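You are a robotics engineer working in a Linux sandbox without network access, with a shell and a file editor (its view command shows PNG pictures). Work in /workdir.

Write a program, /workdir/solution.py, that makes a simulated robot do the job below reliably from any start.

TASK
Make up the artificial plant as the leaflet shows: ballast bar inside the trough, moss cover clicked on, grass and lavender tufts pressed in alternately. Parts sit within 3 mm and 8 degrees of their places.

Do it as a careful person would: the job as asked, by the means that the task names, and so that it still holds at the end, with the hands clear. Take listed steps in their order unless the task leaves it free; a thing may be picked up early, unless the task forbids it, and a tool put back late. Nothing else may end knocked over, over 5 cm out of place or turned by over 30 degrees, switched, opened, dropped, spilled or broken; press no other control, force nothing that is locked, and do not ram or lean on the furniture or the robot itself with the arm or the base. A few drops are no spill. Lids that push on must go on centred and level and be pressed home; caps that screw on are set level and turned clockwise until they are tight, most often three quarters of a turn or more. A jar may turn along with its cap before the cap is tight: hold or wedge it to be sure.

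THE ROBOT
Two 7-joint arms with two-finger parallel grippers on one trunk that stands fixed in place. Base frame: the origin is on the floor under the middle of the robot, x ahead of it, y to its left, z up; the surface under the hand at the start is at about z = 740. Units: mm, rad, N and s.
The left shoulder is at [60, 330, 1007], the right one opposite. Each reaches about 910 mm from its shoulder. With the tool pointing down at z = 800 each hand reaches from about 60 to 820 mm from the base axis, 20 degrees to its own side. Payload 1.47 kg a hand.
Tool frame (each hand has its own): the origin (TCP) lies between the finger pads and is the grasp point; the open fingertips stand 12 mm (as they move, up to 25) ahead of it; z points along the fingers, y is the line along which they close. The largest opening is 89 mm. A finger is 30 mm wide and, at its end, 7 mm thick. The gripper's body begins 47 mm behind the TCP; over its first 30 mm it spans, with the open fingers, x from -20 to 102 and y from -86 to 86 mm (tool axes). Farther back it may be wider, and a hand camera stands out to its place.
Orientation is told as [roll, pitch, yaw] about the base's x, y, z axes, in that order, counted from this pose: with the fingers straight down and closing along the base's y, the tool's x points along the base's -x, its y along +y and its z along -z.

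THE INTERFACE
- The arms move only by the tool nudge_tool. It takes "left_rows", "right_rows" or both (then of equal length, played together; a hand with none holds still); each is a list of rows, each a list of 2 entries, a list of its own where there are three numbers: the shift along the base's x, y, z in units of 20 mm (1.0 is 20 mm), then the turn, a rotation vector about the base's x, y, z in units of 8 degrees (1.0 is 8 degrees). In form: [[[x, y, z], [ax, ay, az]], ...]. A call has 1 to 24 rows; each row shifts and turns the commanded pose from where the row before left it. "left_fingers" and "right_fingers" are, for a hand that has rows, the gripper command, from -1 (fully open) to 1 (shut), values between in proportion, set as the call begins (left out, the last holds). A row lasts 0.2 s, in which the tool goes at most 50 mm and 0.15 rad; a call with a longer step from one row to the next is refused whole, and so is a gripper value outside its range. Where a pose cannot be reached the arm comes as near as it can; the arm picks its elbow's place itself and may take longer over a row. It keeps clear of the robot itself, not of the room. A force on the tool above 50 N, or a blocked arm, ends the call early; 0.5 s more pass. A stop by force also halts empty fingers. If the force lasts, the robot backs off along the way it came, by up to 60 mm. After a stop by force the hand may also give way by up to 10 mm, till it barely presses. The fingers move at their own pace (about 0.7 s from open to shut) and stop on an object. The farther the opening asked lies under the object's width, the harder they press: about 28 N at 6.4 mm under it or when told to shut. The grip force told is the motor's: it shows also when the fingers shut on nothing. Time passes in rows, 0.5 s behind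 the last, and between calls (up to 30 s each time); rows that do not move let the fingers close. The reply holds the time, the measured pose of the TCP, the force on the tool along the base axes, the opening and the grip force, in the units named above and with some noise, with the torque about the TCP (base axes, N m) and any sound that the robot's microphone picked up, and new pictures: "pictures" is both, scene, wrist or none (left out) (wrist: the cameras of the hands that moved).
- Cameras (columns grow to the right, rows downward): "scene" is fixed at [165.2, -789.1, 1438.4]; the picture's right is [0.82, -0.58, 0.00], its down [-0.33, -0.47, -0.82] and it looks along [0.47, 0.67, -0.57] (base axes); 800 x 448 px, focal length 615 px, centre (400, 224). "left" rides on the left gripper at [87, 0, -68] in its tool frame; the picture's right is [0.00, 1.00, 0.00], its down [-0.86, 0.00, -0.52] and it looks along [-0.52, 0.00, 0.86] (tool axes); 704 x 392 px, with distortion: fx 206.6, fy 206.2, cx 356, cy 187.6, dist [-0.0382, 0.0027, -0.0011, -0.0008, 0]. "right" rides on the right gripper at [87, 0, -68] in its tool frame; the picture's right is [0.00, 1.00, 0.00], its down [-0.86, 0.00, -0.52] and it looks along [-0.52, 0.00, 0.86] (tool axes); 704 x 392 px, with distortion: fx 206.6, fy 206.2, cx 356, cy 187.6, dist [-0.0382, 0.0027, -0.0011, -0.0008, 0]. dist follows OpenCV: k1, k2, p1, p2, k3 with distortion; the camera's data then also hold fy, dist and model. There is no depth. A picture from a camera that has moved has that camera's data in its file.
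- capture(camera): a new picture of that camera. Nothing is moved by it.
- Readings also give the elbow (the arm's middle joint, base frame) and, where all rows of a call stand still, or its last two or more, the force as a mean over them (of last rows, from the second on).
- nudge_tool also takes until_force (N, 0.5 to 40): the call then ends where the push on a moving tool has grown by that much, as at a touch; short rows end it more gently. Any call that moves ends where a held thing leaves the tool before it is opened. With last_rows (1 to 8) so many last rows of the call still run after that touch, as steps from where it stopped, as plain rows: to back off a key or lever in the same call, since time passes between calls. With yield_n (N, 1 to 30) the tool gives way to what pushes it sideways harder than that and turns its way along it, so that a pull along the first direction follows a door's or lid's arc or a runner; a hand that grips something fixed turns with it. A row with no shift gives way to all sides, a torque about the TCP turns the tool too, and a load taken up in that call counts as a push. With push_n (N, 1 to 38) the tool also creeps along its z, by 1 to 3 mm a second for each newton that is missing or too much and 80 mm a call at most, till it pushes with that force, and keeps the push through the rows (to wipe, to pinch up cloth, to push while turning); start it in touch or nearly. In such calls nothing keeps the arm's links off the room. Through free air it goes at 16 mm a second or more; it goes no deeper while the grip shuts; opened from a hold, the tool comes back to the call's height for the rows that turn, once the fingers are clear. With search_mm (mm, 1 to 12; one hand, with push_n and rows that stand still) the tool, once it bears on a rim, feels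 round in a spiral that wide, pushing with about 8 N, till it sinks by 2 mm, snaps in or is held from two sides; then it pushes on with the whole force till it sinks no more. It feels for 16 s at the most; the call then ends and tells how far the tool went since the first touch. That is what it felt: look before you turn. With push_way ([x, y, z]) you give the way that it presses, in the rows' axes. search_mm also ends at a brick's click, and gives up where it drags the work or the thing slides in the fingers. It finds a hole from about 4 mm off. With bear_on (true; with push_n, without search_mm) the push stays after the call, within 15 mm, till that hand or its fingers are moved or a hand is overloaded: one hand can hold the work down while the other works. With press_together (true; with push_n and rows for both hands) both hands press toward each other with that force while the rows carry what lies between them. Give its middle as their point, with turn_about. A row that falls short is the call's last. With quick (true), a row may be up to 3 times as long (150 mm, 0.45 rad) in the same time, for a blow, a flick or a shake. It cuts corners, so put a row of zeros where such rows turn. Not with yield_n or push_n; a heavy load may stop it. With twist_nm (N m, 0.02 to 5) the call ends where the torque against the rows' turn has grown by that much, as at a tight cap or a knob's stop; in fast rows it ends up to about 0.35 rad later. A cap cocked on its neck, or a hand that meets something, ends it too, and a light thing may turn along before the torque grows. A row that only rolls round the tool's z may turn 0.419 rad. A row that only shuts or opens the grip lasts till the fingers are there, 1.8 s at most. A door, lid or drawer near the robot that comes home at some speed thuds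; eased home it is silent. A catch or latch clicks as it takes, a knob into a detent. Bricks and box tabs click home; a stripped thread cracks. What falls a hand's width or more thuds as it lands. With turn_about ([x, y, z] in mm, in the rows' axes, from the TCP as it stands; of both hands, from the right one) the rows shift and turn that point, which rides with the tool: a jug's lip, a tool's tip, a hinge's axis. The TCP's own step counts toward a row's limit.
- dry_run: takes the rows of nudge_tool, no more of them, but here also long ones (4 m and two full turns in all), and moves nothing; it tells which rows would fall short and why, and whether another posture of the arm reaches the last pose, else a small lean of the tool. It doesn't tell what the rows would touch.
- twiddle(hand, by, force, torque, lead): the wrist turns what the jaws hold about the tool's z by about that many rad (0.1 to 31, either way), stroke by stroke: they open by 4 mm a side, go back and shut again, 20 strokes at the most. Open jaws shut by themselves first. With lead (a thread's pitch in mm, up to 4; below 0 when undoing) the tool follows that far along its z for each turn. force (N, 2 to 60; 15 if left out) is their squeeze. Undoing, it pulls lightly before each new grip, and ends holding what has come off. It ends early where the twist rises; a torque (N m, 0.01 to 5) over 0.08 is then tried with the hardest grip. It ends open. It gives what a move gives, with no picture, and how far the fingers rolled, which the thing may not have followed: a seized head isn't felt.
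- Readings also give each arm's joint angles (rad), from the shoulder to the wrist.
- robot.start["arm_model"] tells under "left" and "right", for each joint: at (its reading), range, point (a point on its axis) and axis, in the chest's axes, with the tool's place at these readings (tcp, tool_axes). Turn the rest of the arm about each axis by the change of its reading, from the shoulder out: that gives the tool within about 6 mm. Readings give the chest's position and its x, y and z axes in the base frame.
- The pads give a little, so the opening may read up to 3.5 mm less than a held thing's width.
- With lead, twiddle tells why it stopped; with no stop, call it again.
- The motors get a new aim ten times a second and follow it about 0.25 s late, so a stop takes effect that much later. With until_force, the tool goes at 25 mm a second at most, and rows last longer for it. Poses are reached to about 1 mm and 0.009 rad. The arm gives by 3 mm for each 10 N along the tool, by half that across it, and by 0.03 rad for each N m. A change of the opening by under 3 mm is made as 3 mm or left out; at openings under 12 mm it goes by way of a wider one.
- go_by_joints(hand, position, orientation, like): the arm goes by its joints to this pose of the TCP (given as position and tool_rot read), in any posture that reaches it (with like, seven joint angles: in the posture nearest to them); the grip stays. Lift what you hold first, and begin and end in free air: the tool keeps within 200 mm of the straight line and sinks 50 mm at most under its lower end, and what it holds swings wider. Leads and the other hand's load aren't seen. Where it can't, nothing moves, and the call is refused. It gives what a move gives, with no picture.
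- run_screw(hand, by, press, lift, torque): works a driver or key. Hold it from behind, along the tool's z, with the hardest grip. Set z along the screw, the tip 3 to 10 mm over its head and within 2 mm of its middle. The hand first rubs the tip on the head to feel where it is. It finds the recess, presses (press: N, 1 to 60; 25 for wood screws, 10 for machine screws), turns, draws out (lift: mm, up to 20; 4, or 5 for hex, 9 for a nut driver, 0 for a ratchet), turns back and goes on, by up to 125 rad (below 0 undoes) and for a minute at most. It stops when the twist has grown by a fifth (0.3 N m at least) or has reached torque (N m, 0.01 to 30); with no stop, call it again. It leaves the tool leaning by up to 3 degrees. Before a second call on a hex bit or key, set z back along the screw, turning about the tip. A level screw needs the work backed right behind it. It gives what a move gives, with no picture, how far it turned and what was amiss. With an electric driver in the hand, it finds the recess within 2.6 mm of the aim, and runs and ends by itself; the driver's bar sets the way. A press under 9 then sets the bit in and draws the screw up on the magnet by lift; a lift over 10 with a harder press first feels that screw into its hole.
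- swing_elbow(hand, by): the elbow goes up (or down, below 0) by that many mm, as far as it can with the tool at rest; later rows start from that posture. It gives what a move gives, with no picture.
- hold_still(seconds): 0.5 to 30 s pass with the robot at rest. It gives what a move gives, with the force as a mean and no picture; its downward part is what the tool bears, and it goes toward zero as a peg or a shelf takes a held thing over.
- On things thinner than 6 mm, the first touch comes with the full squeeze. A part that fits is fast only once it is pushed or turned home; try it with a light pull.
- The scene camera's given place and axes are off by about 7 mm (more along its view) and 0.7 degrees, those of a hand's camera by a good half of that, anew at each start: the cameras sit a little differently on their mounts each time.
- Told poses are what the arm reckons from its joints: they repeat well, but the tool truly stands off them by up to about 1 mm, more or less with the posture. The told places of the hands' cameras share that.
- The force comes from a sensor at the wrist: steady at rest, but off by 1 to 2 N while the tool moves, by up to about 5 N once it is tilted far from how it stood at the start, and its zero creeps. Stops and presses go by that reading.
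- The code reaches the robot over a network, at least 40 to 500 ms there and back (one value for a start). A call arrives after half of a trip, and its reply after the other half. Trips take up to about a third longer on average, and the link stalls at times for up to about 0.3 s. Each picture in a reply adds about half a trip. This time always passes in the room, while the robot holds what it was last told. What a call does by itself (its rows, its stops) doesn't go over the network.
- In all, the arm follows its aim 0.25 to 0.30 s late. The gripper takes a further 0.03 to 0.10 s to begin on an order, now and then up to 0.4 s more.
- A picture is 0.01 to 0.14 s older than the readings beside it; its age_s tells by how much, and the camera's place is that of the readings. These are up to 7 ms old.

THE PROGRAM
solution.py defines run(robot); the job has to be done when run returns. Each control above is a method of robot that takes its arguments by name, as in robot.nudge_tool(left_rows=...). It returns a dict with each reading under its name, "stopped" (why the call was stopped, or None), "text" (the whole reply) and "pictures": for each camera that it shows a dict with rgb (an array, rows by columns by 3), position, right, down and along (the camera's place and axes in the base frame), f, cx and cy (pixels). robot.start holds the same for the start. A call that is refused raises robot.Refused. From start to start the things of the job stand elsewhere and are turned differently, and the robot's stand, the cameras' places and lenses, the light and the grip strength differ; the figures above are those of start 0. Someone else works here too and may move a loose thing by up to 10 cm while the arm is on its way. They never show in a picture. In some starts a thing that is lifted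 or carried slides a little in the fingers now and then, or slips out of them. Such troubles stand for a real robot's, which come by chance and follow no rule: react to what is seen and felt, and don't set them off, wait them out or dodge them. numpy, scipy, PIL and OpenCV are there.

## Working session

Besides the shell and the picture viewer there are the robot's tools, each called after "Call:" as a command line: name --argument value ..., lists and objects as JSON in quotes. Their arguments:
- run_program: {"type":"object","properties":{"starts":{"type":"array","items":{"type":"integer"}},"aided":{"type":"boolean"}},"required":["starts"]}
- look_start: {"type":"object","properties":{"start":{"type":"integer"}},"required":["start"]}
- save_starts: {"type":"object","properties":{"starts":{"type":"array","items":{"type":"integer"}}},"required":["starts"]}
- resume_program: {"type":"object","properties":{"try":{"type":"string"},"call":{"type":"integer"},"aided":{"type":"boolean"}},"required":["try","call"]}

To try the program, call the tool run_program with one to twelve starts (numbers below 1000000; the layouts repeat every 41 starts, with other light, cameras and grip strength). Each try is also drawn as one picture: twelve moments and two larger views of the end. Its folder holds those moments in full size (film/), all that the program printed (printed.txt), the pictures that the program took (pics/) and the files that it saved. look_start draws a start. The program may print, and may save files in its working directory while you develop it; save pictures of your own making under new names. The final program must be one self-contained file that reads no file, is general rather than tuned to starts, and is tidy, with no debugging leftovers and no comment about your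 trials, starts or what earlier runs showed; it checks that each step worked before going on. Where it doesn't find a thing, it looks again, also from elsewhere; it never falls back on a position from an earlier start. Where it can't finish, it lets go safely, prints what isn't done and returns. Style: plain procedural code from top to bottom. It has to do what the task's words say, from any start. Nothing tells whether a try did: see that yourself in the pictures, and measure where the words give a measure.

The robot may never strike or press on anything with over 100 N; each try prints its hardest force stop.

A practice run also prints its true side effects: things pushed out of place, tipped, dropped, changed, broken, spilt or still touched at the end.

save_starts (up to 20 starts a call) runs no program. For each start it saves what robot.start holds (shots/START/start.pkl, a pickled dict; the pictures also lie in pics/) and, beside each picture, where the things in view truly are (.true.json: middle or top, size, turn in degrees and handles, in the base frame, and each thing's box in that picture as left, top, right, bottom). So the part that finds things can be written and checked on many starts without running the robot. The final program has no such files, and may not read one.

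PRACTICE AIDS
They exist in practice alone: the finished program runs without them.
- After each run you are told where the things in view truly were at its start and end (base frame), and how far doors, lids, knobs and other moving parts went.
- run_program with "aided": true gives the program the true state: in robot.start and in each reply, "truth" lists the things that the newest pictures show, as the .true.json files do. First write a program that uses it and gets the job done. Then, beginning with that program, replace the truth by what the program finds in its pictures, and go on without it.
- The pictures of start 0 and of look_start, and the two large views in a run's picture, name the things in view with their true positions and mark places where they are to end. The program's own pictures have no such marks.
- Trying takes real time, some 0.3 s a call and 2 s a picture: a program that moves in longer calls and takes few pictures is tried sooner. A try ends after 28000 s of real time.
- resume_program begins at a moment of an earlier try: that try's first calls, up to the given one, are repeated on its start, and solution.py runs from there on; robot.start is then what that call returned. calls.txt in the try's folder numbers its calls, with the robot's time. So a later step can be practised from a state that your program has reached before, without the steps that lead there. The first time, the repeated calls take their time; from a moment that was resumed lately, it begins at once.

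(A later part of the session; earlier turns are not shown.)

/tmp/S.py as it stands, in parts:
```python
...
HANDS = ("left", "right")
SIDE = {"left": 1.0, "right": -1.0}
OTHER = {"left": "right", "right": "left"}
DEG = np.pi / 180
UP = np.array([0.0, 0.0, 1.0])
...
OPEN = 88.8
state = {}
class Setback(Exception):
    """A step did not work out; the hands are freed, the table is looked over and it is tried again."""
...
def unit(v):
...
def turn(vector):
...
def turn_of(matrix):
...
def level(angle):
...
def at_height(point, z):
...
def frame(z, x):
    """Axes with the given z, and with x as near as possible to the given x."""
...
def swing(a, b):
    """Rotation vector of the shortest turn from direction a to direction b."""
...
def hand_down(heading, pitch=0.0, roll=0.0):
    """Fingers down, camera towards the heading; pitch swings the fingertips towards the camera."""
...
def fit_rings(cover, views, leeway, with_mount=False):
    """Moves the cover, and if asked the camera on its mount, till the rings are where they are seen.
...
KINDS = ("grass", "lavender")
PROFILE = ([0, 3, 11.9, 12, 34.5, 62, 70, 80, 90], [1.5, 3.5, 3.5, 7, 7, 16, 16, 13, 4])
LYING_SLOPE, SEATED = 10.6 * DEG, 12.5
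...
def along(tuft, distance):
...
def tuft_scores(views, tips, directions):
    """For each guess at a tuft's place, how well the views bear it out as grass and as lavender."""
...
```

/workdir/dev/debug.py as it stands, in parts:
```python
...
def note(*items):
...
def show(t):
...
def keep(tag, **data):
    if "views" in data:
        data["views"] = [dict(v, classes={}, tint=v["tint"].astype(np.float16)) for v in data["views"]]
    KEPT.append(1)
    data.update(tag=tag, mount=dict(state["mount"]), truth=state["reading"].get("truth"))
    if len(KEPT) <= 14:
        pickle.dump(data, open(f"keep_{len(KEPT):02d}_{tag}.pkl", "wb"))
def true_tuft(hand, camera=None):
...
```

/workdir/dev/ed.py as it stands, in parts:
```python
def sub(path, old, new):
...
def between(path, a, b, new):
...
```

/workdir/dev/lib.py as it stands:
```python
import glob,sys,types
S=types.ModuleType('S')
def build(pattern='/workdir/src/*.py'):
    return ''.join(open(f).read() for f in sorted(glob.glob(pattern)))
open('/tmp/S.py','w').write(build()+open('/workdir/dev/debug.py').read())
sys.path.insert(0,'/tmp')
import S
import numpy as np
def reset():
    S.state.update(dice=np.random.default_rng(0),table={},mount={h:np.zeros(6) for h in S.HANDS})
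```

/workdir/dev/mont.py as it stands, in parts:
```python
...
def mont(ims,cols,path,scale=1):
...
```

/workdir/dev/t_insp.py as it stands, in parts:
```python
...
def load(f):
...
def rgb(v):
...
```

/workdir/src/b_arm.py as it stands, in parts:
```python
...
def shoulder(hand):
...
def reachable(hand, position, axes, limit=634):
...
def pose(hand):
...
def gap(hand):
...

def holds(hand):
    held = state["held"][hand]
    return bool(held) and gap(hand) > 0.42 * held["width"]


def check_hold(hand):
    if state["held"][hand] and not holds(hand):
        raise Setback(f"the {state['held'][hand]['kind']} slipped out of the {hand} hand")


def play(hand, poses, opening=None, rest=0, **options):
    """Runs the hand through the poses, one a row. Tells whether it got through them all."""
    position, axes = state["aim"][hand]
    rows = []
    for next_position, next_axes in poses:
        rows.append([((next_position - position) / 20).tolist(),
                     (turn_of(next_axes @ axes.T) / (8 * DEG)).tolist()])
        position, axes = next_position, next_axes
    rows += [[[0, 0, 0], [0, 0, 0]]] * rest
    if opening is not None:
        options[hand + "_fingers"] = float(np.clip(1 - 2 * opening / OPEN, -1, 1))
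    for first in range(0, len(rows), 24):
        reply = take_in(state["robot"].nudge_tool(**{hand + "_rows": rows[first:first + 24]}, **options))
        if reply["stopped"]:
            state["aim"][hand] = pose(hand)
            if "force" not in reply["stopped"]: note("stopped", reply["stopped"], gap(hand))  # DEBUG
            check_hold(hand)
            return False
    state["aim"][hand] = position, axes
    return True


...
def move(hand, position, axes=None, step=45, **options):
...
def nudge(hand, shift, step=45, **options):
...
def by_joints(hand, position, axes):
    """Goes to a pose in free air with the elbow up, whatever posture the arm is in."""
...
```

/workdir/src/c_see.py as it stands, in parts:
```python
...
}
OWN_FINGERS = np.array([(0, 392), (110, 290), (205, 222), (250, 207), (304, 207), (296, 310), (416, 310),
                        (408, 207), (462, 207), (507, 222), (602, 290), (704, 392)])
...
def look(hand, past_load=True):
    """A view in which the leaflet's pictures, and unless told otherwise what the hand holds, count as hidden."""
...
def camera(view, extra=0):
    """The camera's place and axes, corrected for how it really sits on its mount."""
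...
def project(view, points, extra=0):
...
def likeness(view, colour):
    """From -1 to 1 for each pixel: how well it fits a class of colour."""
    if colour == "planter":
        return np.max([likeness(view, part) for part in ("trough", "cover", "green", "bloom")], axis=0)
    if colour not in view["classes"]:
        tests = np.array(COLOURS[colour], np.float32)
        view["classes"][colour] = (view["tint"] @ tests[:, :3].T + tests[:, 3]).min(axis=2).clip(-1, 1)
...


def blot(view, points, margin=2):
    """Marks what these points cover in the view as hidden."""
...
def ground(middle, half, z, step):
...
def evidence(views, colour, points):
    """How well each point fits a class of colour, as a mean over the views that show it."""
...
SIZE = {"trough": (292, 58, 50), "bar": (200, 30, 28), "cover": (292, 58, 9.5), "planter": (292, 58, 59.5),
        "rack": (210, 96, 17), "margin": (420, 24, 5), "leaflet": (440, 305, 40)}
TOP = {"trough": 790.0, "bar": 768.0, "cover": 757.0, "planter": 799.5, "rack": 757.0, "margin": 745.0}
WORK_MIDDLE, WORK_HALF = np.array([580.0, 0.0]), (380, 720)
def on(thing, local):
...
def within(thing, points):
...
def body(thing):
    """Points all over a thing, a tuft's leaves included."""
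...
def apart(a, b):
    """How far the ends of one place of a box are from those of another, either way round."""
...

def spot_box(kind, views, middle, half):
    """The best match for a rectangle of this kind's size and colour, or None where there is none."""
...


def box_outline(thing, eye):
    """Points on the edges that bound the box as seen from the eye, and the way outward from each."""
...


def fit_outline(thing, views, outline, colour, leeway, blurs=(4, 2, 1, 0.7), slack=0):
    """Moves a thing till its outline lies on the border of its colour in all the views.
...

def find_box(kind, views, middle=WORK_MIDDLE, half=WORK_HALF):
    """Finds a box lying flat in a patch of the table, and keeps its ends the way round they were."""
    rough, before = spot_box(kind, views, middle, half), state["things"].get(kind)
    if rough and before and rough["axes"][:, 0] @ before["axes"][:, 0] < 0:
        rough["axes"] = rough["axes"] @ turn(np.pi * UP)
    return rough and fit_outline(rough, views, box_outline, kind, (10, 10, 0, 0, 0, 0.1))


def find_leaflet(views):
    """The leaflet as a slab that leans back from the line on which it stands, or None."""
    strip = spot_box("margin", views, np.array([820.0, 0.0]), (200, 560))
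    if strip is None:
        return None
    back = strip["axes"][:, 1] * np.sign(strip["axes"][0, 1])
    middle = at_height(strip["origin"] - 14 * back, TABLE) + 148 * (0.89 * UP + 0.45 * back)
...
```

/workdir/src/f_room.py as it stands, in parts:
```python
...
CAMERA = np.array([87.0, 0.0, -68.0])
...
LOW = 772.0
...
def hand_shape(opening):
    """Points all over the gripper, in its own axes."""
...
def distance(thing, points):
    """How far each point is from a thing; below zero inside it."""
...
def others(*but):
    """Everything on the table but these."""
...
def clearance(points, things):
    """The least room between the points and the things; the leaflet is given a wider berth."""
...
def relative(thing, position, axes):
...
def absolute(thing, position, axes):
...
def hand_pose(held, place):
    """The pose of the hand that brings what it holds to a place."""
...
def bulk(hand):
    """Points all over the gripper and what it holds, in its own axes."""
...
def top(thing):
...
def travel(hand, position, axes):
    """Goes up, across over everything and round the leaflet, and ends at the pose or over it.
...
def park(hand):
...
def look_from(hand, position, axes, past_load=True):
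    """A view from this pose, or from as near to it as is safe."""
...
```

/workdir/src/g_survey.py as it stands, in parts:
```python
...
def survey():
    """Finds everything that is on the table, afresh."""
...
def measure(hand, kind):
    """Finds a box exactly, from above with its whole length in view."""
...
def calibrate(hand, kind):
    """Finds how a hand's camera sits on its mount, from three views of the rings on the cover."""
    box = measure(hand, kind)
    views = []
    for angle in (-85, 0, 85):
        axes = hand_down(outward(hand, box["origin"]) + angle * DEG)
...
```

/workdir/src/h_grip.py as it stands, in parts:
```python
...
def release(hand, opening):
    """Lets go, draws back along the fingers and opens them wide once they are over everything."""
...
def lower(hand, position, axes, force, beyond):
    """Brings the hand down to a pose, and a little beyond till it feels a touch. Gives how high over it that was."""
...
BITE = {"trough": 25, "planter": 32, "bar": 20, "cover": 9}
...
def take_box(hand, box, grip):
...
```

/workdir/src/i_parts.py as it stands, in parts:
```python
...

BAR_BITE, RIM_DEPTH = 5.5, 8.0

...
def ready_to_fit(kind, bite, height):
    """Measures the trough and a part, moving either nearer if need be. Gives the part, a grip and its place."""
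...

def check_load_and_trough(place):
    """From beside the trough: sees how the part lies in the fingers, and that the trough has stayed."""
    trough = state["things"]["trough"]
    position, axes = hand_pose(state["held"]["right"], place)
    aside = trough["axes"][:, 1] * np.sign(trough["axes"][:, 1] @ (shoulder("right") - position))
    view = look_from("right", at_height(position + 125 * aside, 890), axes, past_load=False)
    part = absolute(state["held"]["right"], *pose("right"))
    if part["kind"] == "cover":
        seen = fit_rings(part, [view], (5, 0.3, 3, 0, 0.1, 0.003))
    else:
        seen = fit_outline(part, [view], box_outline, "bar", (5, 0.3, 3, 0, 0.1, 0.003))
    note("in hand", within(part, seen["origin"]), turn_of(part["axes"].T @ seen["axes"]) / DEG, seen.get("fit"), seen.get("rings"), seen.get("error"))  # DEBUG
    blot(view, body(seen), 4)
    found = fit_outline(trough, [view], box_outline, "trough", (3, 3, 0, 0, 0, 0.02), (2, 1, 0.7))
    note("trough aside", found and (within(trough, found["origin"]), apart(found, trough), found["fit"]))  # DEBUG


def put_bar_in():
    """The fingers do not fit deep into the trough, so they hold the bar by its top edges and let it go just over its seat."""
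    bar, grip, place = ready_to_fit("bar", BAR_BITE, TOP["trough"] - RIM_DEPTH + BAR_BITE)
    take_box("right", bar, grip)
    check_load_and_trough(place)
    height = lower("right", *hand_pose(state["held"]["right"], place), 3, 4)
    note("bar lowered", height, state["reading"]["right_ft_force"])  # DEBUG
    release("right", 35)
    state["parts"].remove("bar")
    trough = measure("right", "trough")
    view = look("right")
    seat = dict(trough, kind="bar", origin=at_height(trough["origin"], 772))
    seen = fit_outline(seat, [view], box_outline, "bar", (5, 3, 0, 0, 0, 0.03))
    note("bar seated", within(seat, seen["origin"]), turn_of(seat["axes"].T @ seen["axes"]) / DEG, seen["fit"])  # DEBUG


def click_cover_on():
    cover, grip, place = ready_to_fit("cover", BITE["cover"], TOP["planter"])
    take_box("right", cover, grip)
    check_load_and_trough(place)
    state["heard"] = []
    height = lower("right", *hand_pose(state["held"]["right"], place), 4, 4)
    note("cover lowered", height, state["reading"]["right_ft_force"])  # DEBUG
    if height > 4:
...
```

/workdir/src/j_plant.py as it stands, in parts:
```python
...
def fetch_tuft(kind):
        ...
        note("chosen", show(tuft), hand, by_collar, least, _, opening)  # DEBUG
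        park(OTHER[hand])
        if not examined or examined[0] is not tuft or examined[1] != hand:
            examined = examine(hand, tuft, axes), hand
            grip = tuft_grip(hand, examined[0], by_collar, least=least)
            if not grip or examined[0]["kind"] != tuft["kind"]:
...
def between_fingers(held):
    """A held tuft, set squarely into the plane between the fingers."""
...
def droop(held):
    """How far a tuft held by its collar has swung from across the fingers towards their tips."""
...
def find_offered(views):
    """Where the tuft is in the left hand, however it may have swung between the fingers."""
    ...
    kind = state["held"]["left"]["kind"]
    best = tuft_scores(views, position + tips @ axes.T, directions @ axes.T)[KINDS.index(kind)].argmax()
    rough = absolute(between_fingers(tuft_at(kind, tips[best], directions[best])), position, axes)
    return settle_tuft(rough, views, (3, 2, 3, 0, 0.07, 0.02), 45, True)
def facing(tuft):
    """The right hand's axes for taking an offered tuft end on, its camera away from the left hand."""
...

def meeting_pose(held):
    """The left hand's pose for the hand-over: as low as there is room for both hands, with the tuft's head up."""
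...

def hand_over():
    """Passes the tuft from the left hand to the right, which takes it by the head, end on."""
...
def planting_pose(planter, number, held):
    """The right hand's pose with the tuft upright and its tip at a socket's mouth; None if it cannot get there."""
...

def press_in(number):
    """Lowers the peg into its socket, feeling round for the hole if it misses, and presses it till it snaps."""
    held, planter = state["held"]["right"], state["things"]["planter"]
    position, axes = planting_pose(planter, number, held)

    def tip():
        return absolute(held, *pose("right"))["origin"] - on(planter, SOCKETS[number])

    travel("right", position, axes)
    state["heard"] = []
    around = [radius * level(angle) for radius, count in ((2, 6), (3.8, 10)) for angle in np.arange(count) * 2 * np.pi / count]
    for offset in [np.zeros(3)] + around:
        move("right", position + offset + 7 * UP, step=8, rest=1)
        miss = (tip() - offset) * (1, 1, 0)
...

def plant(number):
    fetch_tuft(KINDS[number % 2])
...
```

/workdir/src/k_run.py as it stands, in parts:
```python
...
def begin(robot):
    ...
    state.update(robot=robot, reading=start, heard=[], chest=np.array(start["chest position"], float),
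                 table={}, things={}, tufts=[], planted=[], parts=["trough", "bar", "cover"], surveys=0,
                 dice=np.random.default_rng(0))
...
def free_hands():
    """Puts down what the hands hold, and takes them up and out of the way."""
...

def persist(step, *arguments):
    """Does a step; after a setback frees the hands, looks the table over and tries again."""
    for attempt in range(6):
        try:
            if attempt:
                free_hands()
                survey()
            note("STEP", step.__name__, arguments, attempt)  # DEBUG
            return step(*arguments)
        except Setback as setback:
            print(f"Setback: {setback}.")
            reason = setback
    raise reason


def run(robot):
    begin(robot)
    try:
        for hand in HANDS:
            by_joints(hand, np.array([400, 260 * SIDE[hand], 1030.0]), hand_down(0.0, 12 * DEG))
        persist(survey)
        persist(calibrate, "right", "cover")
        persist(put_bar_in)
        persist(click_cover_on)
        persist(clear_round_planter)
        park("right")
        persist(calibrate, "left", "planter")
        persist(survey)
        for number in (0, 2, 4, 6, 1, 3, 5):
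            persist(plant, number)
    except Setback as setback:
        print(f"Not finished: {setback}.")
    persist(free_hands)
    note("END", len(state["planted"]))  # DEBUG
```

```bash
cd /workdir && head -32 runs/019_start0/printed.txt | cut -c1-170 | tail -26; echo; grep -E "peg \[|press|Setback|planter|calibrate|socket" runs/019_start1/printed.txt | cut -c1-150 | head -40; ls -la --time-style=full-iso runs/019_start*/film.png runs/019_start1/pics/000_left.png
```

```text
49 measure right <trough [ 590.3 -122.6  790. ] h0.5> 1.00 7.78 None None
55 measure right <bar [ 715.6 -403.7  768. ] h72.5> 1.00 9.10 None None
66 grasp right bar 30.00 [-0.   -0.69 -0.63]
71 in hand [-0.13 -0.55 -0.49] [-0.    0.35  0.02] 0.93 None None
71 trough aside (array([0.  , 0.25, 0.  ]), np.float64(1.0876045638984464), np.float64(1.0))
78 bar lowered 1.40 [0.2, 0.2, -2.4]
86 measure right <trough [ 590.3 -122.2  790. ] h0.2> 1.00 1.01 None None
87 bar seated [0.8  0.08 0.  ] [ 0.    0.   -0.57] 1.00
87 STEP click_cover_on () 0
90 measure right <trough [ 590.3 -122.2  790. ] h0.3> 1.00 0.08 None None
93 measure right <cover [ 575.3 -227.6  757. ] h-0.7> 1.00 0.11 [0, 1, 2, 3, 4, 5, 6] 0.08
104 grasp right cover 58.10 [-0.7   0.34 -0.15]
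105 stopped stopped in row 5 (right hand): the held thing left the tool; the commanded pose is now the measured one 26.90
Setback: the right hand was stopped on its way.
141 survey <leaflet [844.6 -24.  871.7] h90.0> <rack [549.3 244.7 757. ] h90.3> <trough [604.6 552.8 790. ] h-3.3> <g [382.4 168.8 752.1] h52 s10 q0.49> <l [557.1   2.3 7
Setback: the cover slipped out of the right hand.
184 survey <leaflet [840.6 -32.  871.7] h90.0> <rack [550.2 248.4 757. ] h89.5> <trough [ 596.9 -658.2  790. ] h-0.2> <cover [ 576.5 -222.5  757. ] h-0.7> <l [706.  274.8
184 STEP click_cover_on () 2
191 measure right <trough [ 688.3 -782.9  790. ] h-89.9> 0.44 275.69 None None
Setback: the trough is not where it was.
229 survey <leaflet [840.6 -28.  871.7] h90.0> <rack [549.6 247.7 757. ] h90.0> <trough [603.4 606.4 790. ] h0.4> <cover [ 577.4 -222.6  757. ] h-0.4> <l [558.3  -1.7 752
229 STEP click_cover_on () 3
237 measure left <trough [580.5 612.5 790. ] h0.2> 0.46 23.82 None None
240 measure left <trough [563.8 615.5 790. ] h0.1> 0.43 16.99 None None
251 grasp left trough 0.00 [-0.41 -0.51 -0.35]
Setback: the fingers did not shut on the trough.

27 STEP calibrate ('right', 'cover') 0
49 calibrate right [ 3.8  -0.15  5.96 -0.01 -0.   -0.  ] 19 0.13 <cover [ 573.  -263.7  757. ] h173.8>
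123 cover pressed ['heard: snap'] [ 535.  -150.3  811. ] [-11.3, -4.2, 26.2]
129 STEP clear_round_planter () 0
129 planter True False
133 STEP calibrate ('left', 'planter') 0
140 measure left <planter [ 537.6 -148.5  799.5] h171.5> 0.86 4.21 [0, 1, 2, 3, 4, 5, 6] 0.83
155 calibrate left [ 0.65  0.34 -2.87 -0.    0.    0.  ] 17 0.13 <planter [ 536.9 -149.5  799.5] h171.6>
177 survey <leaflet [832.6  -0.  871.7] h90.0> <rack [551.8 246.7 757. ] h89.8> <planter [ 535.1 -149.8  799.5] h171.9> <l [565.7 -11.2 752. ] h-176 s
258 socket 0 [-0.08  0.79  0.  ] [0, 1, 2] 0.14
265 peg [0. 0. 0.] [-0.19 -0.99  9.6 ] [-0.3, 0.5, 2.9]
267 press 17 ['heard: snap'] [ 2.59 -1.81 11.16] [-2.6, 0.2, 15.5]
362 socket 2 [-0.17  0.03  0.  ] [2, 3, 4, 5] 0.13
369 peg [0. 0. 0.] [ 0.39 -0.8   8.79] [-0.4, 0.0, 1.4]
371 press 17 ['heard: snap'] [ 2.74 -1.66 10.17] [-4.7, -1.6, 16.3]
466 socket 4 [-0.15  0.24  0.  ] [3, 4, 5, 6] 0.11
473 peg [0. 0. 0.] [ 0.01 -0.5  10.06] [-0.5, -0.2, 1.0]
475 press 17 ['heard: snap'] [ 2.01 -1.11 11.58] [-5.2, -3.2, 15.5]
Setback: the tuft does not sit well in the right hand.
677 survey <leaflet [832.6  -0.  871.7] h90.0> <rack [551.3 246.9 757. ] h89.8> <planter [ 535.1 -148.6  799.5] h171.6> <l [564.8 -10.8 752.1] h-175 s
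725 survey <leaflet [832.6   4.  871.7] h90.0> <rack [551.8 246.8 757. ] h89.7> <planter [ 535.1 -149.4  799.5] h171.9> <l [565.4 -12.5 752.1] h-172 s
807 socket 6 [-0.59  1.43  0.  ] [6] 0.01
813 peg [0. 0. 0.] [-1.71  0.19 -1.03] [-0.6, -0.4, 1.1]
819 peg [ 1.98 -0.28  0.03] [ 2.19 -0.8   9.42] [-1.3, 0.0, 1.7]
821 press 17 ['heard: snap'] [ 3.78 -0.6  11.16] [-6.3, -3.0, 17.4]
918 socket 1 [-0.13 -0.83  0.  ] [1, 3] 0.07
927 peg [0. 0. 0.] [0.16 0.08 9.59] [0.3, 0.5, 3.7]
929 press 17 ['heard: snap'] [ 2.17 -0.22 10.95] [-4.2, -1.2, 15.8]
1019 socket 3 [-0.41  0.54  0.  ] [3, 5] 0.14
1028 peg [0. 0. 0.] [ 0.04 -1.01  9.46] [-0.3, 0.4, 3.5]
1030 press 17 ['heard: snap'] [ 0.89 -1.22 10.44] [-5.5, -1.8, 16.9]
1122 socket 5 [ 0.04 -0.02  0.  ] [5] 0.00
1131 peg [0. 0. 0.] [ 0.09 -0.36  9.64] [-0.3, -0.3, 1.2]
1133 press 17 ['heard: snap'] [ 1.54 -0.65 11.27] [-4.8, -2.3, 16.0]
-rw-r--r-- 1 agent agent 1245123 1970-01-01 00:00:00.000000000 +0000 runs/019_start0/film.png
-rw-r--r-- 1 agent agent 1298615 1970-01-01 00:00:00.000000000 +0000 runs/019_start1/film.png
-rw-r--r-- 1 agent agent  396009 1970-01-01 00:00:00.000000000 +0000 runs/019_start1/pics/000_left.png
```

View /workdir/runs/019_start1/film.png

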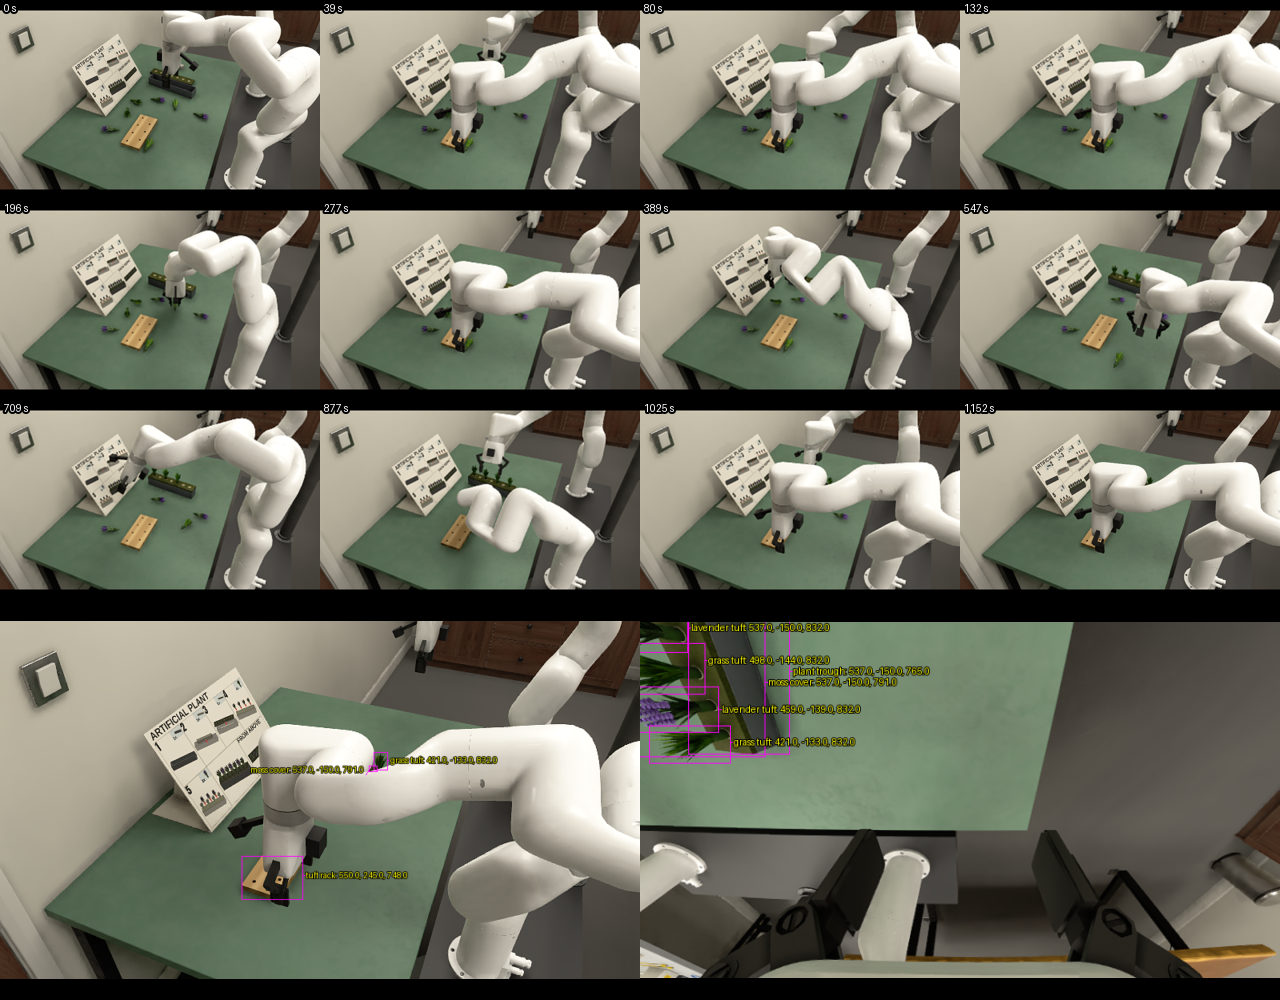

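```bash
cd /workdir && grep -B5 -A3 "does not sit" runs/019_start1/printed.txt | cut -c1-250; python3 dev/t_insp.py 'runs/019_start1/keep_08_inspect.pkl' c
```

```text
589 offered [500.  60. 845.] -9.77 16.41 <g [495.8  37.1 860.2] h-85 s39 q0.90> ('g', [500.0, 28.0, 859.0], -65.0, 26, array([  2.17,   1.55, 102.11]), 88.4, 0.0)
608 offered [500.  60. 910.] 16.41 16.40 <g [500.8  44.2 924.6] h-92 s65 q0.91> ('g', [500.0, 38.0, 936.0], -67.0, 1, array([  5.67,   1.57, 100.24]), 88.4, 0.1)
616 received 79.00 32.40 [-1.7, -0.4, 1.0]
641 peg fit [array([-0.2, -0.2,  0. ,  0. ]), array([ 0.3, -0. ,  0.1,  0.2]), array([-0. , -0.4, -0.1, -0.8]), array([ 0.2, -0. ,  0.5,  0.1])] [0.18 0.28]
641 inspect [20.88 -0.07 62.54] [ 0.98  0.01 22.18] 3 ('g', [502.0, 30.0, 953.0], 55.0, 26, array([ 0.91,  0.06, 22.41]), 32.4, 28.0)
Setback: the tuft does not sit well in the right hand.
677 survey <leaflet [832.6  -0.  871.7] h90.0> <rack [551.3 246.9 757. ] h89.8> <planter [ 535.1 -148.6  799.5] h171.6> <l [564.8 -10.8 752.1] h-175 s10 q0.56> <l [691.3 290.8 752.2] h26 s10 q0.45> <l [306.2  25.2 752. ] h170 s10 q0.42> <g [ 650.8 -1
692 put down right <g [365.2 134.4 782.8] h60 s70 q0.91> -4.81
725 survey <leaflet [832.6   4.  871.7] h90.0> <rack [551.8 246.8 757. ] h89.7> <planter [ 535.1 -149.4  799.5] h171.9> <l [565.4 -12.5 752.1] h-172 s10 q0.61> <l [691.7 293.3 752.1] h28 s10 q0.47> <g [358.5 115.4 751.7] h-113 s9 q0.44> <l [304.8  26Traceback (most recent call last):
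  File "/workdir/dev/t_insp.py", line 27, in <module>
    mont(ims,4,'/workdir/dev/a.png',1)
    ~~~~^^^^^^^^^^^^^^^^^^^^^^^^^^^^^^
  File "/workdir/dev/mont.py", line 3, in mont
    h=max(i.shape[0] for i in ims);w=max(i.shape[1] for i in ims)
ValueError: max() iterable argument is empty
```

```bash
cd /workdir && ls runs/019_start1/*.pkl | xargs -n1 basename | tr '\n' ' '; cat > dev/t_off.py <<'E'
import sys; sys.path.insert(0,'/workdir/dev')
from t_insp import *
def cone(im,v,tuft,x0,y0,k,col):
    ax=tuft['axes'][:,0]; ac=S.unit(np.cross(ax,S.along(tuft,45.)-S.camera(v)[0]))
    for sd in(-1,1):
        P=S.project(v,S.along(tuft,np.array(S.PROFILE[0],float))+sd*np.outer(S.PROFILE[1],ac))
        cv2.polylines(im,[np.int32((P-(x0,y0))*k)],False,col,1)
def crop2(v,ts,half=60,k=3):
    c=S.project(v,S.along(ts[0],45.)); x0,y0=int(c[0])-half,int(c[1])-half
    im=cv2.warpAffine(rgb(v),np.array([[k,0,-x0*k],[0,k,-y0*k]],float),(2*half*k,2*half*k),flags=cv2.INTER_LINEAR)
    for t,col in zip(ts,[(255,255,0),(255,0,0),(0,255,255)]): cone(im,v,t,x0,y0,k,col)
    return im
if __name__=='__main__':
    ims=[]
    for f in sorted(glob.glob(sys.argv[1])):
        d=load(f); ims+=[crop2(v,[d['tuft'],d['seen']]) for v in d['views']]
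    mont(ims,4,'/workdir/dev/a.png',1)
E
python3 dev/t_off.py 'runs/019_start1/keep_*_offered.pkl'
```

```text
keep_01_offered.pkl keep_02_inspect.pkl keep_03_offered.pkl keep_04_inspect.pkl keep_05_offered.pkl keep_06_inspect.pkl keep_07_offered.pkl keep_08_offered.pkl keep_09_inspect.pkl keep_10_offered.pkl keep_11_inspect.pkl keep_12_offered.pkl keep_13_inspect.pkl keep_14_offered.pkl 
```

View /workdir/dev/a.png

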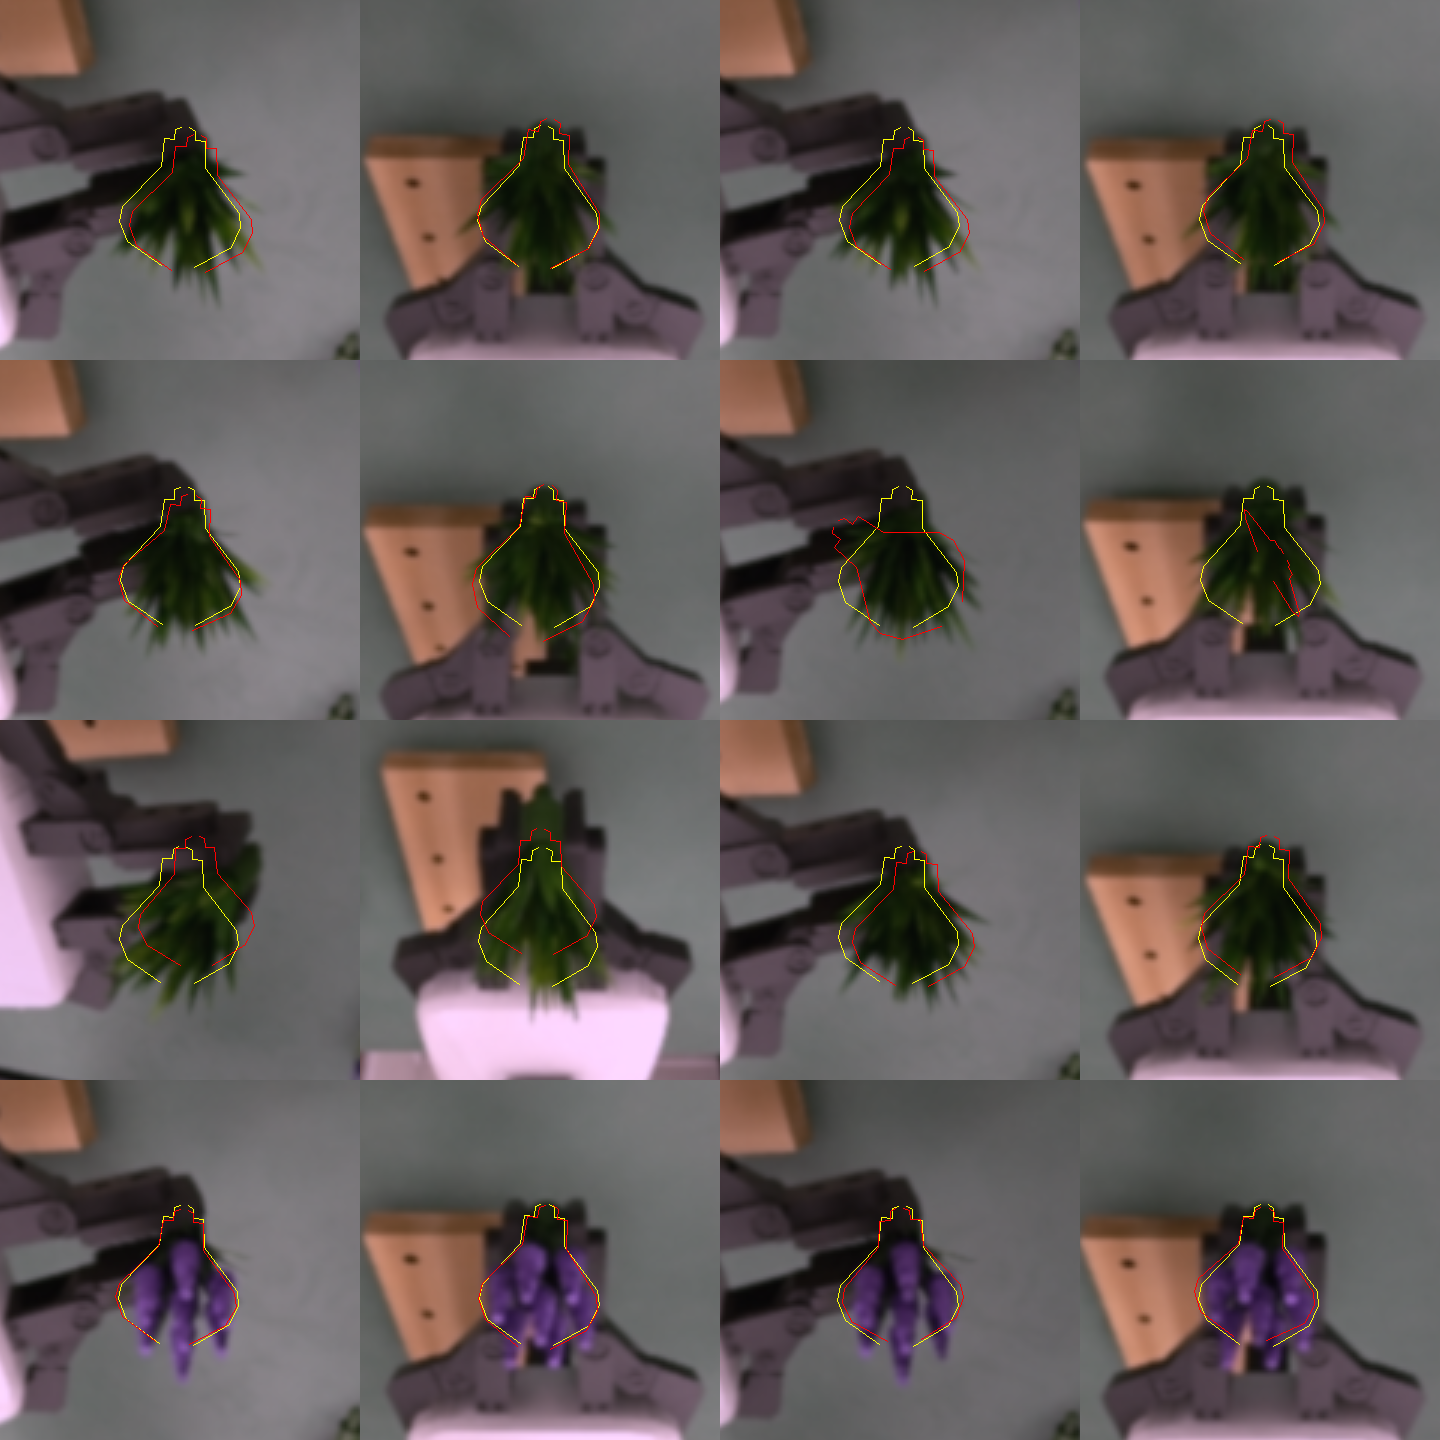

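```bash
cd /workdir && cat > /tmp/e.py <<'E'
import sys; sys.path.insert(0,'/workdir/dev')
from ed import *
# --- boxes
sub('c_see.py','''    if colour == "planter":
        return np.max([likeness(view, part) for part in ("trough", "cover", "green", "bloom")], axis=0)
''','''    if colour in MIXTURES:
        return np.max([likeness(view, part) for part in MIXTURES[colour]], axis=0)
''')
sub('c_see.py','''OWN_FINGERS =''','''MIXTURES = {"planter": ("trough", "cover", "green", "bloom"), "filled": ("trough", "bar")}
OWN_FINGERS =''')
between('c_see.py','def spot_box','def box_outline','''def spot_boxes(kind, views, middle, half, z):
    """The best few matches for a rectangle of this kind's size and colour at a height."""
    step, (length, width, _) = 4, SIZE[kind]
    points = ground(middle, half, z, step)
    plan = evidence(views, "filled" if kind == "trough" else kind, points).astype(np.float32)
    offsets = ground((0, 0), [step * (length // 2 // step + 8)] * 2, 0, step)
    turns, matches, found = [frame(UP, level(heading)) for heading in np.arange(0, 180, 3) * DEG], [], []
    for axes in turns:
        beyond = (np.abs(offsets @ axes)[..., :2] - (length / 2, width / 2)).max(axis=2)
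        inside, around = np.clip(0.5 - beyond / step, 0, 1), (beyond > 6) & (beyond < 22)
        matches.append(cv2.filter2D(plan, -1, np.float32(inside / inside.sum() - around / around.sum()),
                                    borderType=cv2.BORDER_CONSTANT))
    matches = np.array(matches)
    while len(found) < 3 and matches.max() > 0.8:
        k, i, j = np.unravel_index(matches.argmax(), matches.shape)
        found.append({"kind": kind, "origin": points[i, j], "axes": turns[k]})
        matches[:, np.linalg.norm(points - points[i, j], axis=2) < length / 2] = 0
    return found


''')
between('c_see.py','def find_box','def find_leaflet','''def find_box(kind, views, middle=WORK_MIDDLE, half=WORK_HALF):
    """Finds a box lying flat in a patch of the table, and keeps its ends the way round they were."""
    before = state["things"].get(kind)
    for rough in spot_boxes(kind, views, middle, half, TOP[kind]):
        if before and rough["axes"][:, 0] @ before["axes"][:, 0] < 0:
            rough["axes"] = rough["axes"] @ turn(np.pi * UP)
        box = fit_outline(rough, views, box_outline, kind, (10, 10, 0, 0, 0, 0.1))
        note("box", show(box), box["fit"])  # DEBUG
        if box["fit"] > 0.52:
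            return box
    return None


''')
sub('c_see.py','''    strip = spot_box("margin", views, np.array([820.0, 0.0]), (200, 560))
    if strip is None:
        return None
''','''    strips = spot_boxes("margin", views, np.array([820.0, 0.0]), (200, 560), TOP["margin"])
    if not strips:
        return None
    strip = strips[0]
''')
# --- losing things
between('b_arm.py','def holds','def play','''def holds(hand):
    held = state["held"][hand]
    return bool(held) and gap(hand) > 0.42 * held["width"] and "left the tool" not in (state["reading"]["stopped"] or "")


def check_hold(hand):
    held = state["held"][hand]
    if held and not holds(hand):
        state["held"][hand] = None
        raise Setback(f"the {held['kind']} slipped out of the {hand} hand")


''')
sub('b_arm.py','''            if "force" not in reply["stopped"]: note("stopped", reply["stopped"], gap(hand))  # DEBUG
''','''            if "force" not in reply["stopped"]: note("stopped", reply["stopped"][:75], gap(hand), pose(hand)[0])  # DEBUG
''')
# --- hand-over
between('j_plant.py','def meeting_pose','def hand_over','''def from_the_side(tuft):
    """The right hand's pose from which its camera sees an offered tuft broadside."""
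    axes = hand_down(-25 * DEG, -32 * DEG)
    return along(tuft, 45.0) + 168 * level(-25 * DEG) + 109 * UP - axes @ CAMERA, axes


def meeting_pose(held):
    """The left hand's pose for the hand-over: as low as there is room for both hands, with the tuft's head up."""
    axes = hand_down(np.pi / 2, -np.clip(droop(held) + 65 * DEG, 40 * DEG, 95 * DEG))
    tall = [thing for thing in others() if top(thing) > LOW + 4]
    for z, y, x in itertools.product((845, 875, 910, 950, 1000), (40, 0, 80, 120), (475, 445)):
        position = np.array([x, y, z], float)
        tuft = absolute(held, position, axes)
        takes = [from_the_side(tuft)] + [(along(tuft, s), facing(tuft)) for s in (67.0, 150.0)]
        points = np.vstack([position + bulk("left") @ axes.T] + [place + hand_shape(OPEN) @ spin.T for place, spin in takes])
        if (points[:, 2].min() > LOW + 10 and clearance(points, tall) > 35 and reachable("left", position, axes)
                and all(reachable("right", *take, 628) for take in takes)):
            return position, axes
    raise Setback("there is no room for the hands to meet")


def offer():
    """Holds the tuft out and finds it with the right camera. Gives its place."""
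    for _ in range(3):
        held = state["held"]["left"]
        position, axes = meeting_pose(held)
        travel("left", position, axes)
        move("left", position, step=20)
        tuft = absolute(held, *pose("left"))
        position, axes = from_the_side(tuft)
        travel("right", position + (0, -40, 20), axes)
        move("right", position)
        views = [look("right")]
        move("right", along(tuft, 150.0), facing(tuft))
        views.append(look("right"))
        check_hold("left")
        seen = find_offered(views)
        note("offered", pose("left")[0], droop(held) / DEG, droop(relative(seen, *pose("left"))) / DEG, show(seen), true_tuft("right"))  # DEBUG
        keep("offered", tuft=tuft, seen=seen, views=views, left=pose("left"))  # DEBUG
        if seen["score"] < 0.4:
            break
        state["held"]["left"] = dict(between_fingers(relative(seen, *pose("left"))), width=held["width"])
        if abs(droop(state["held"]["left"]) - droop(held)) < 12 * DEG:
            return seen
        nudge("right", (0, -130, 30))
    raise Setback("the tuft in the left hand is not to be made out")


''')
sub('j_plant.py','''    best = tuft_scores(views, position + tips @ axes.T, directions @ axes.T)[KINDS.index(kind)].argmax()
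''','''    scores = tuft_scores(views, position + tips @ axes.T, directions @ axes.T)[KINDS.index(kind)]
    best = np.argmax(scores + 0.04 * (np.abs(angles * DEG - droop(state["held"]["left"])) < 5 * DEG))
''')
between('j_plant.py','def press_in','def plant(','''def press_in(number):
    """Lowers the peg into its socket, feeling round for the hole if it misses, and presses it till it snaps."""
    planter = state["things"]["planter"]
    position, axes = planting_pose(planter, number, state["held"]["right"])
    offsets = [radius * level(angle) for radius, count in ((0, 1), (2, 6), (3.8, 10))
               for angle in np.arange(count) * 2 * np.pi / count]
    feel_in(position, axes, offsets, SEATED)
    press_home((17, 24, 32))
    state["planted"].append(number)
    release("right", 50)


''')
between('i_parts.py','def check_load_and_trough',None,'''def check_load_and_trough(place):
    """From beside the trough: sees how the part lies in the fingers, and that the trough has stayed."""
    trough = state["things"]["trough"]
    position, axes = hand_pose(state["held"]["right"], place)
    aside = trough["axes"][:, 1] * np.sign(trough["axes"][:, 1] @ (shoulder("right") - position))
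    view = look_from("right", at_height(position + 125 * aside, 880), axes, past_load=False)
    check_hold("right")
    part = absolute(state["held"]["right"], *pose("right"))
    if part["kind"] == "cover":
        seen = fit_rings(part, [view], (5, 0.3, 3, 0, 0.1, 0.003))
        clear = len(seen["rings"]) > 2 and seen["error"] < 0.6
    else:
        seen = fit_outline(part, [view], box_outline, "bar", (5, 0.3, 3, 0, 0.1, 0.003))
        clear = seen["fit"] > 0.5
    shift, lean = within(part, seen["origin"]), np.linalg.norm(swing(part["axes"][:, 2], seen["axes"][:, 2]))
    note("in hand", shift, lean / DEG, seen.get("fit"), seen.get("rings"), seen.get("error"))  # DEBUG
    if not clear or lean > 1.5 * DEG or np.linalg.norm(shift) > 3:
        raise Setback(f"the {part['kind']} has shifted in the fingers")
    blot(view, body(seen), 4)
    found = fit_outline(trough, [view], box_outline, "trough", (3, 3, 0, 0, 0, 0.02), (2, 1, 0.7))
    note("trough aside", within(trough, found["origin"]), apart(found, trough), found["fit"], found["end"])  # DEBUG
    if found["fit"] < 0.6 or apart(found, trough) > 5:
        raise Setback("the trough has been moved")


def feel_in(position, axes, offsets, depth):
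    """Lowers what the right hand holds into a hole of this depth, whose mouth it reaches at the pose.

    Where it lands on the rim, it is lifted and tried at the next of the offsets.
    """
    held = state["held"]["right"]
    mouth = absolute(held, position, axes)["origin"]

    def off_mouth():
        return absolute(held, *pose("right"))["origin"] - mouth

    travel("right", position, axes)
    state["heard"] = []
    for offset in offsets:
        if not move("right", position + offset + 7 * UP, step=5, rest=1, until_force=7):
            break
        miss = (off_mouth() - offset) * (1, 1, 0)
        touched = not move("right", position + offset - miss - (depth + 5) * UP, step=1.5, until_force=4)
        note("feel", offset @ axes, off_mouth() @ axes, touched, state["reading"]["right_ft_force"])  # DEBUG
        if not touched:
            break
        if off_mouth()[2] < -depth / 2:
            return
        nudge("right", 6 * UP, step=4)
    raise Setback(f"the {held['kind']} does not find its seat")


def press_home(forces):
    """Presses down harder and harder till the snap is heard."""
    for force in forces:
        if not snapped():
            play("right", [], rest=8, push_n=force, push_way=[0, 0, -1])
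            note("press", force, state["heard"], pose("right")[0], state["reading"]["right_ft_force"])  # DEBUG
    state["aim"]["right"] = pose("right")
    if not snapped():
        raise Setback(f"the {state['held']['right']['kind']} does not snap in")


def snapped():
    return any("snap" in line for line in state["heard"])


def lower_bar():
    """The fingers do not fit deep into the trough, so they hold the bar by its top edges and let it go just over its seat."""
    bar, grip, place = ready_to_fit("bar", BAR_BITE, TOP["trough"] - RIM_DEPTH + BAR_BITE)
    take_box("right", bar, grip)
    check_load_and_trough(place)
    height = lower("right", *hand_pose(state["held"]["right"], place), 3, 5)
    note("bar lowered", height, state["reading"]["right_ft_force"])  # DEBUG
    if not -3 < height < 4.5:
        raise Setback("the fingers do not come to rest on the trough's rim")
    release("right", 35)


def put_bar_in():
    if distance(state["things"]["trough"], on(state["things"]["bar"], (0, 0, -10))) > -10:
        lower_bar()
    trough = measure("right", "trough")
    seat = dict(trough, kind="bar", origin=at_height(trough["origin"], BAR_SEAT))
    seen = fit_outline(seat, [look("right")], box_outline, "bar", (5, 3, 0, 0, 0, 0.03))
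    note("bar seated", within(seat, seen["origin"]), turn_of(seat["axes"].T @ seen["axes"]) / DEG, seen["fit"])  # DEBUG
    if seen["fit"] < 0.85 or apart(seen, seat) > 3.5:
        raise Setback("the bar does not lie in its seat")
    state["parts"].remove("bar")
    state["things"].pop("bar", None)


def click_cover_on():
    cover, grip, place = ready_to_fit("cover", BITE["cover"], TOP["planter"] + LIP)
    take_box("right", cover, grip)
    check_load_and_trough(place)
    offsets = np.array([(0, 0, 0), (0, 1.5, 0), (0, -1.5, 0), (2, 0, 0), (-2, 0, 0)] + list(itertools.product((-2, 2), (-1.5, 1.5), (0,))))
    feel_in(*hand_pose(state["held"]["right"], place), offsets @ place["axes"].T, LIP)
    press_home((27, 36))
    trough = state["things"].pop("trough")
    state["things"]["planter"] = dict(trough, kind="planter", origin=at_height(trough["origin"], TOP["planter"]))
    state["parts"] = ["planter"]
    release("right", 76)
''')
sub('i_parts.py','BAR_BITE, RIM_DEPTH = 5.5, 8.0','BAR_BITE, RIM_DEPTH, BAR_SEAT, LIP = 5.5, 8.0, 772.0, 7.5')
sub('i_parts.py',', found["fit"], found["end"])',', found["fit"])')
between('k_run.py','def persist',None,'''def persist(step, *arguments):
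    """Does a step; after a setback frees the hands, looks the table over and tries again. Tells whether it worked."""
    for attempt in range(7):
        try:
            if state["upset"]:
                free_hands()
                survey()
                state["upset"] = False
            note("STEP", step.__name__, arguments, attempt)  # DEBUG
            step(*arguments)
            return True
        except (Setback, state["robot"].Refused) as setback:
            print(f"Setback: {setback}.")
            state["upset"] = True
    return False


def assemble():
    """Goes through the leaflet's steps. Gives what is left undone."""
    if not (persist(survey) and persist(calibrate, "right", "cover") and persist(put_bar_in)):
        return "the bar, the cover and the tufts"
    if not persist(click_cover_on):
        return "the cover and the tufts"
    persist(clear_round_planter)
    if not (persist(calibrate, "left", "planter") and persist(survey)):
        return "the tufts"
    missing = [number for number in (0, 2, 4, 6, 1, 3, 5) if not persist(plant, number)]
    return ", ".join(f"the {KINDS[number % 2]} tuft of socket {number + 1}" for number in missing)


def run(robot):
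    begin(robot)
    for hand in HANDS:
        by_joints(hand, np.array([400, 260 * SIDE[hand], 1030.0]), hand_down(0.0, 12 * DEG))
    undone = assemble()
    state["upset"] = False
    persist(free_hands)
    print(f"Not done: {undone}." if undone else "The plant is made up.")
''')
sub('k_run.py','surveys=0,','surveys=0, upset=False,')
sub('g_survey.py','''    box = measure(hand, kind)
    views = []
''','''    park(OTHER[hand])
    box = measure(hand, kind)
    views = []
''')
E
python3 /tmp/e.py && sed -i 's/if len(KEPT) <= 14:/if len(KEPT) <= 8:/' dev/debug.py && python3 dev/build.py
```

```text
1685 lines
```

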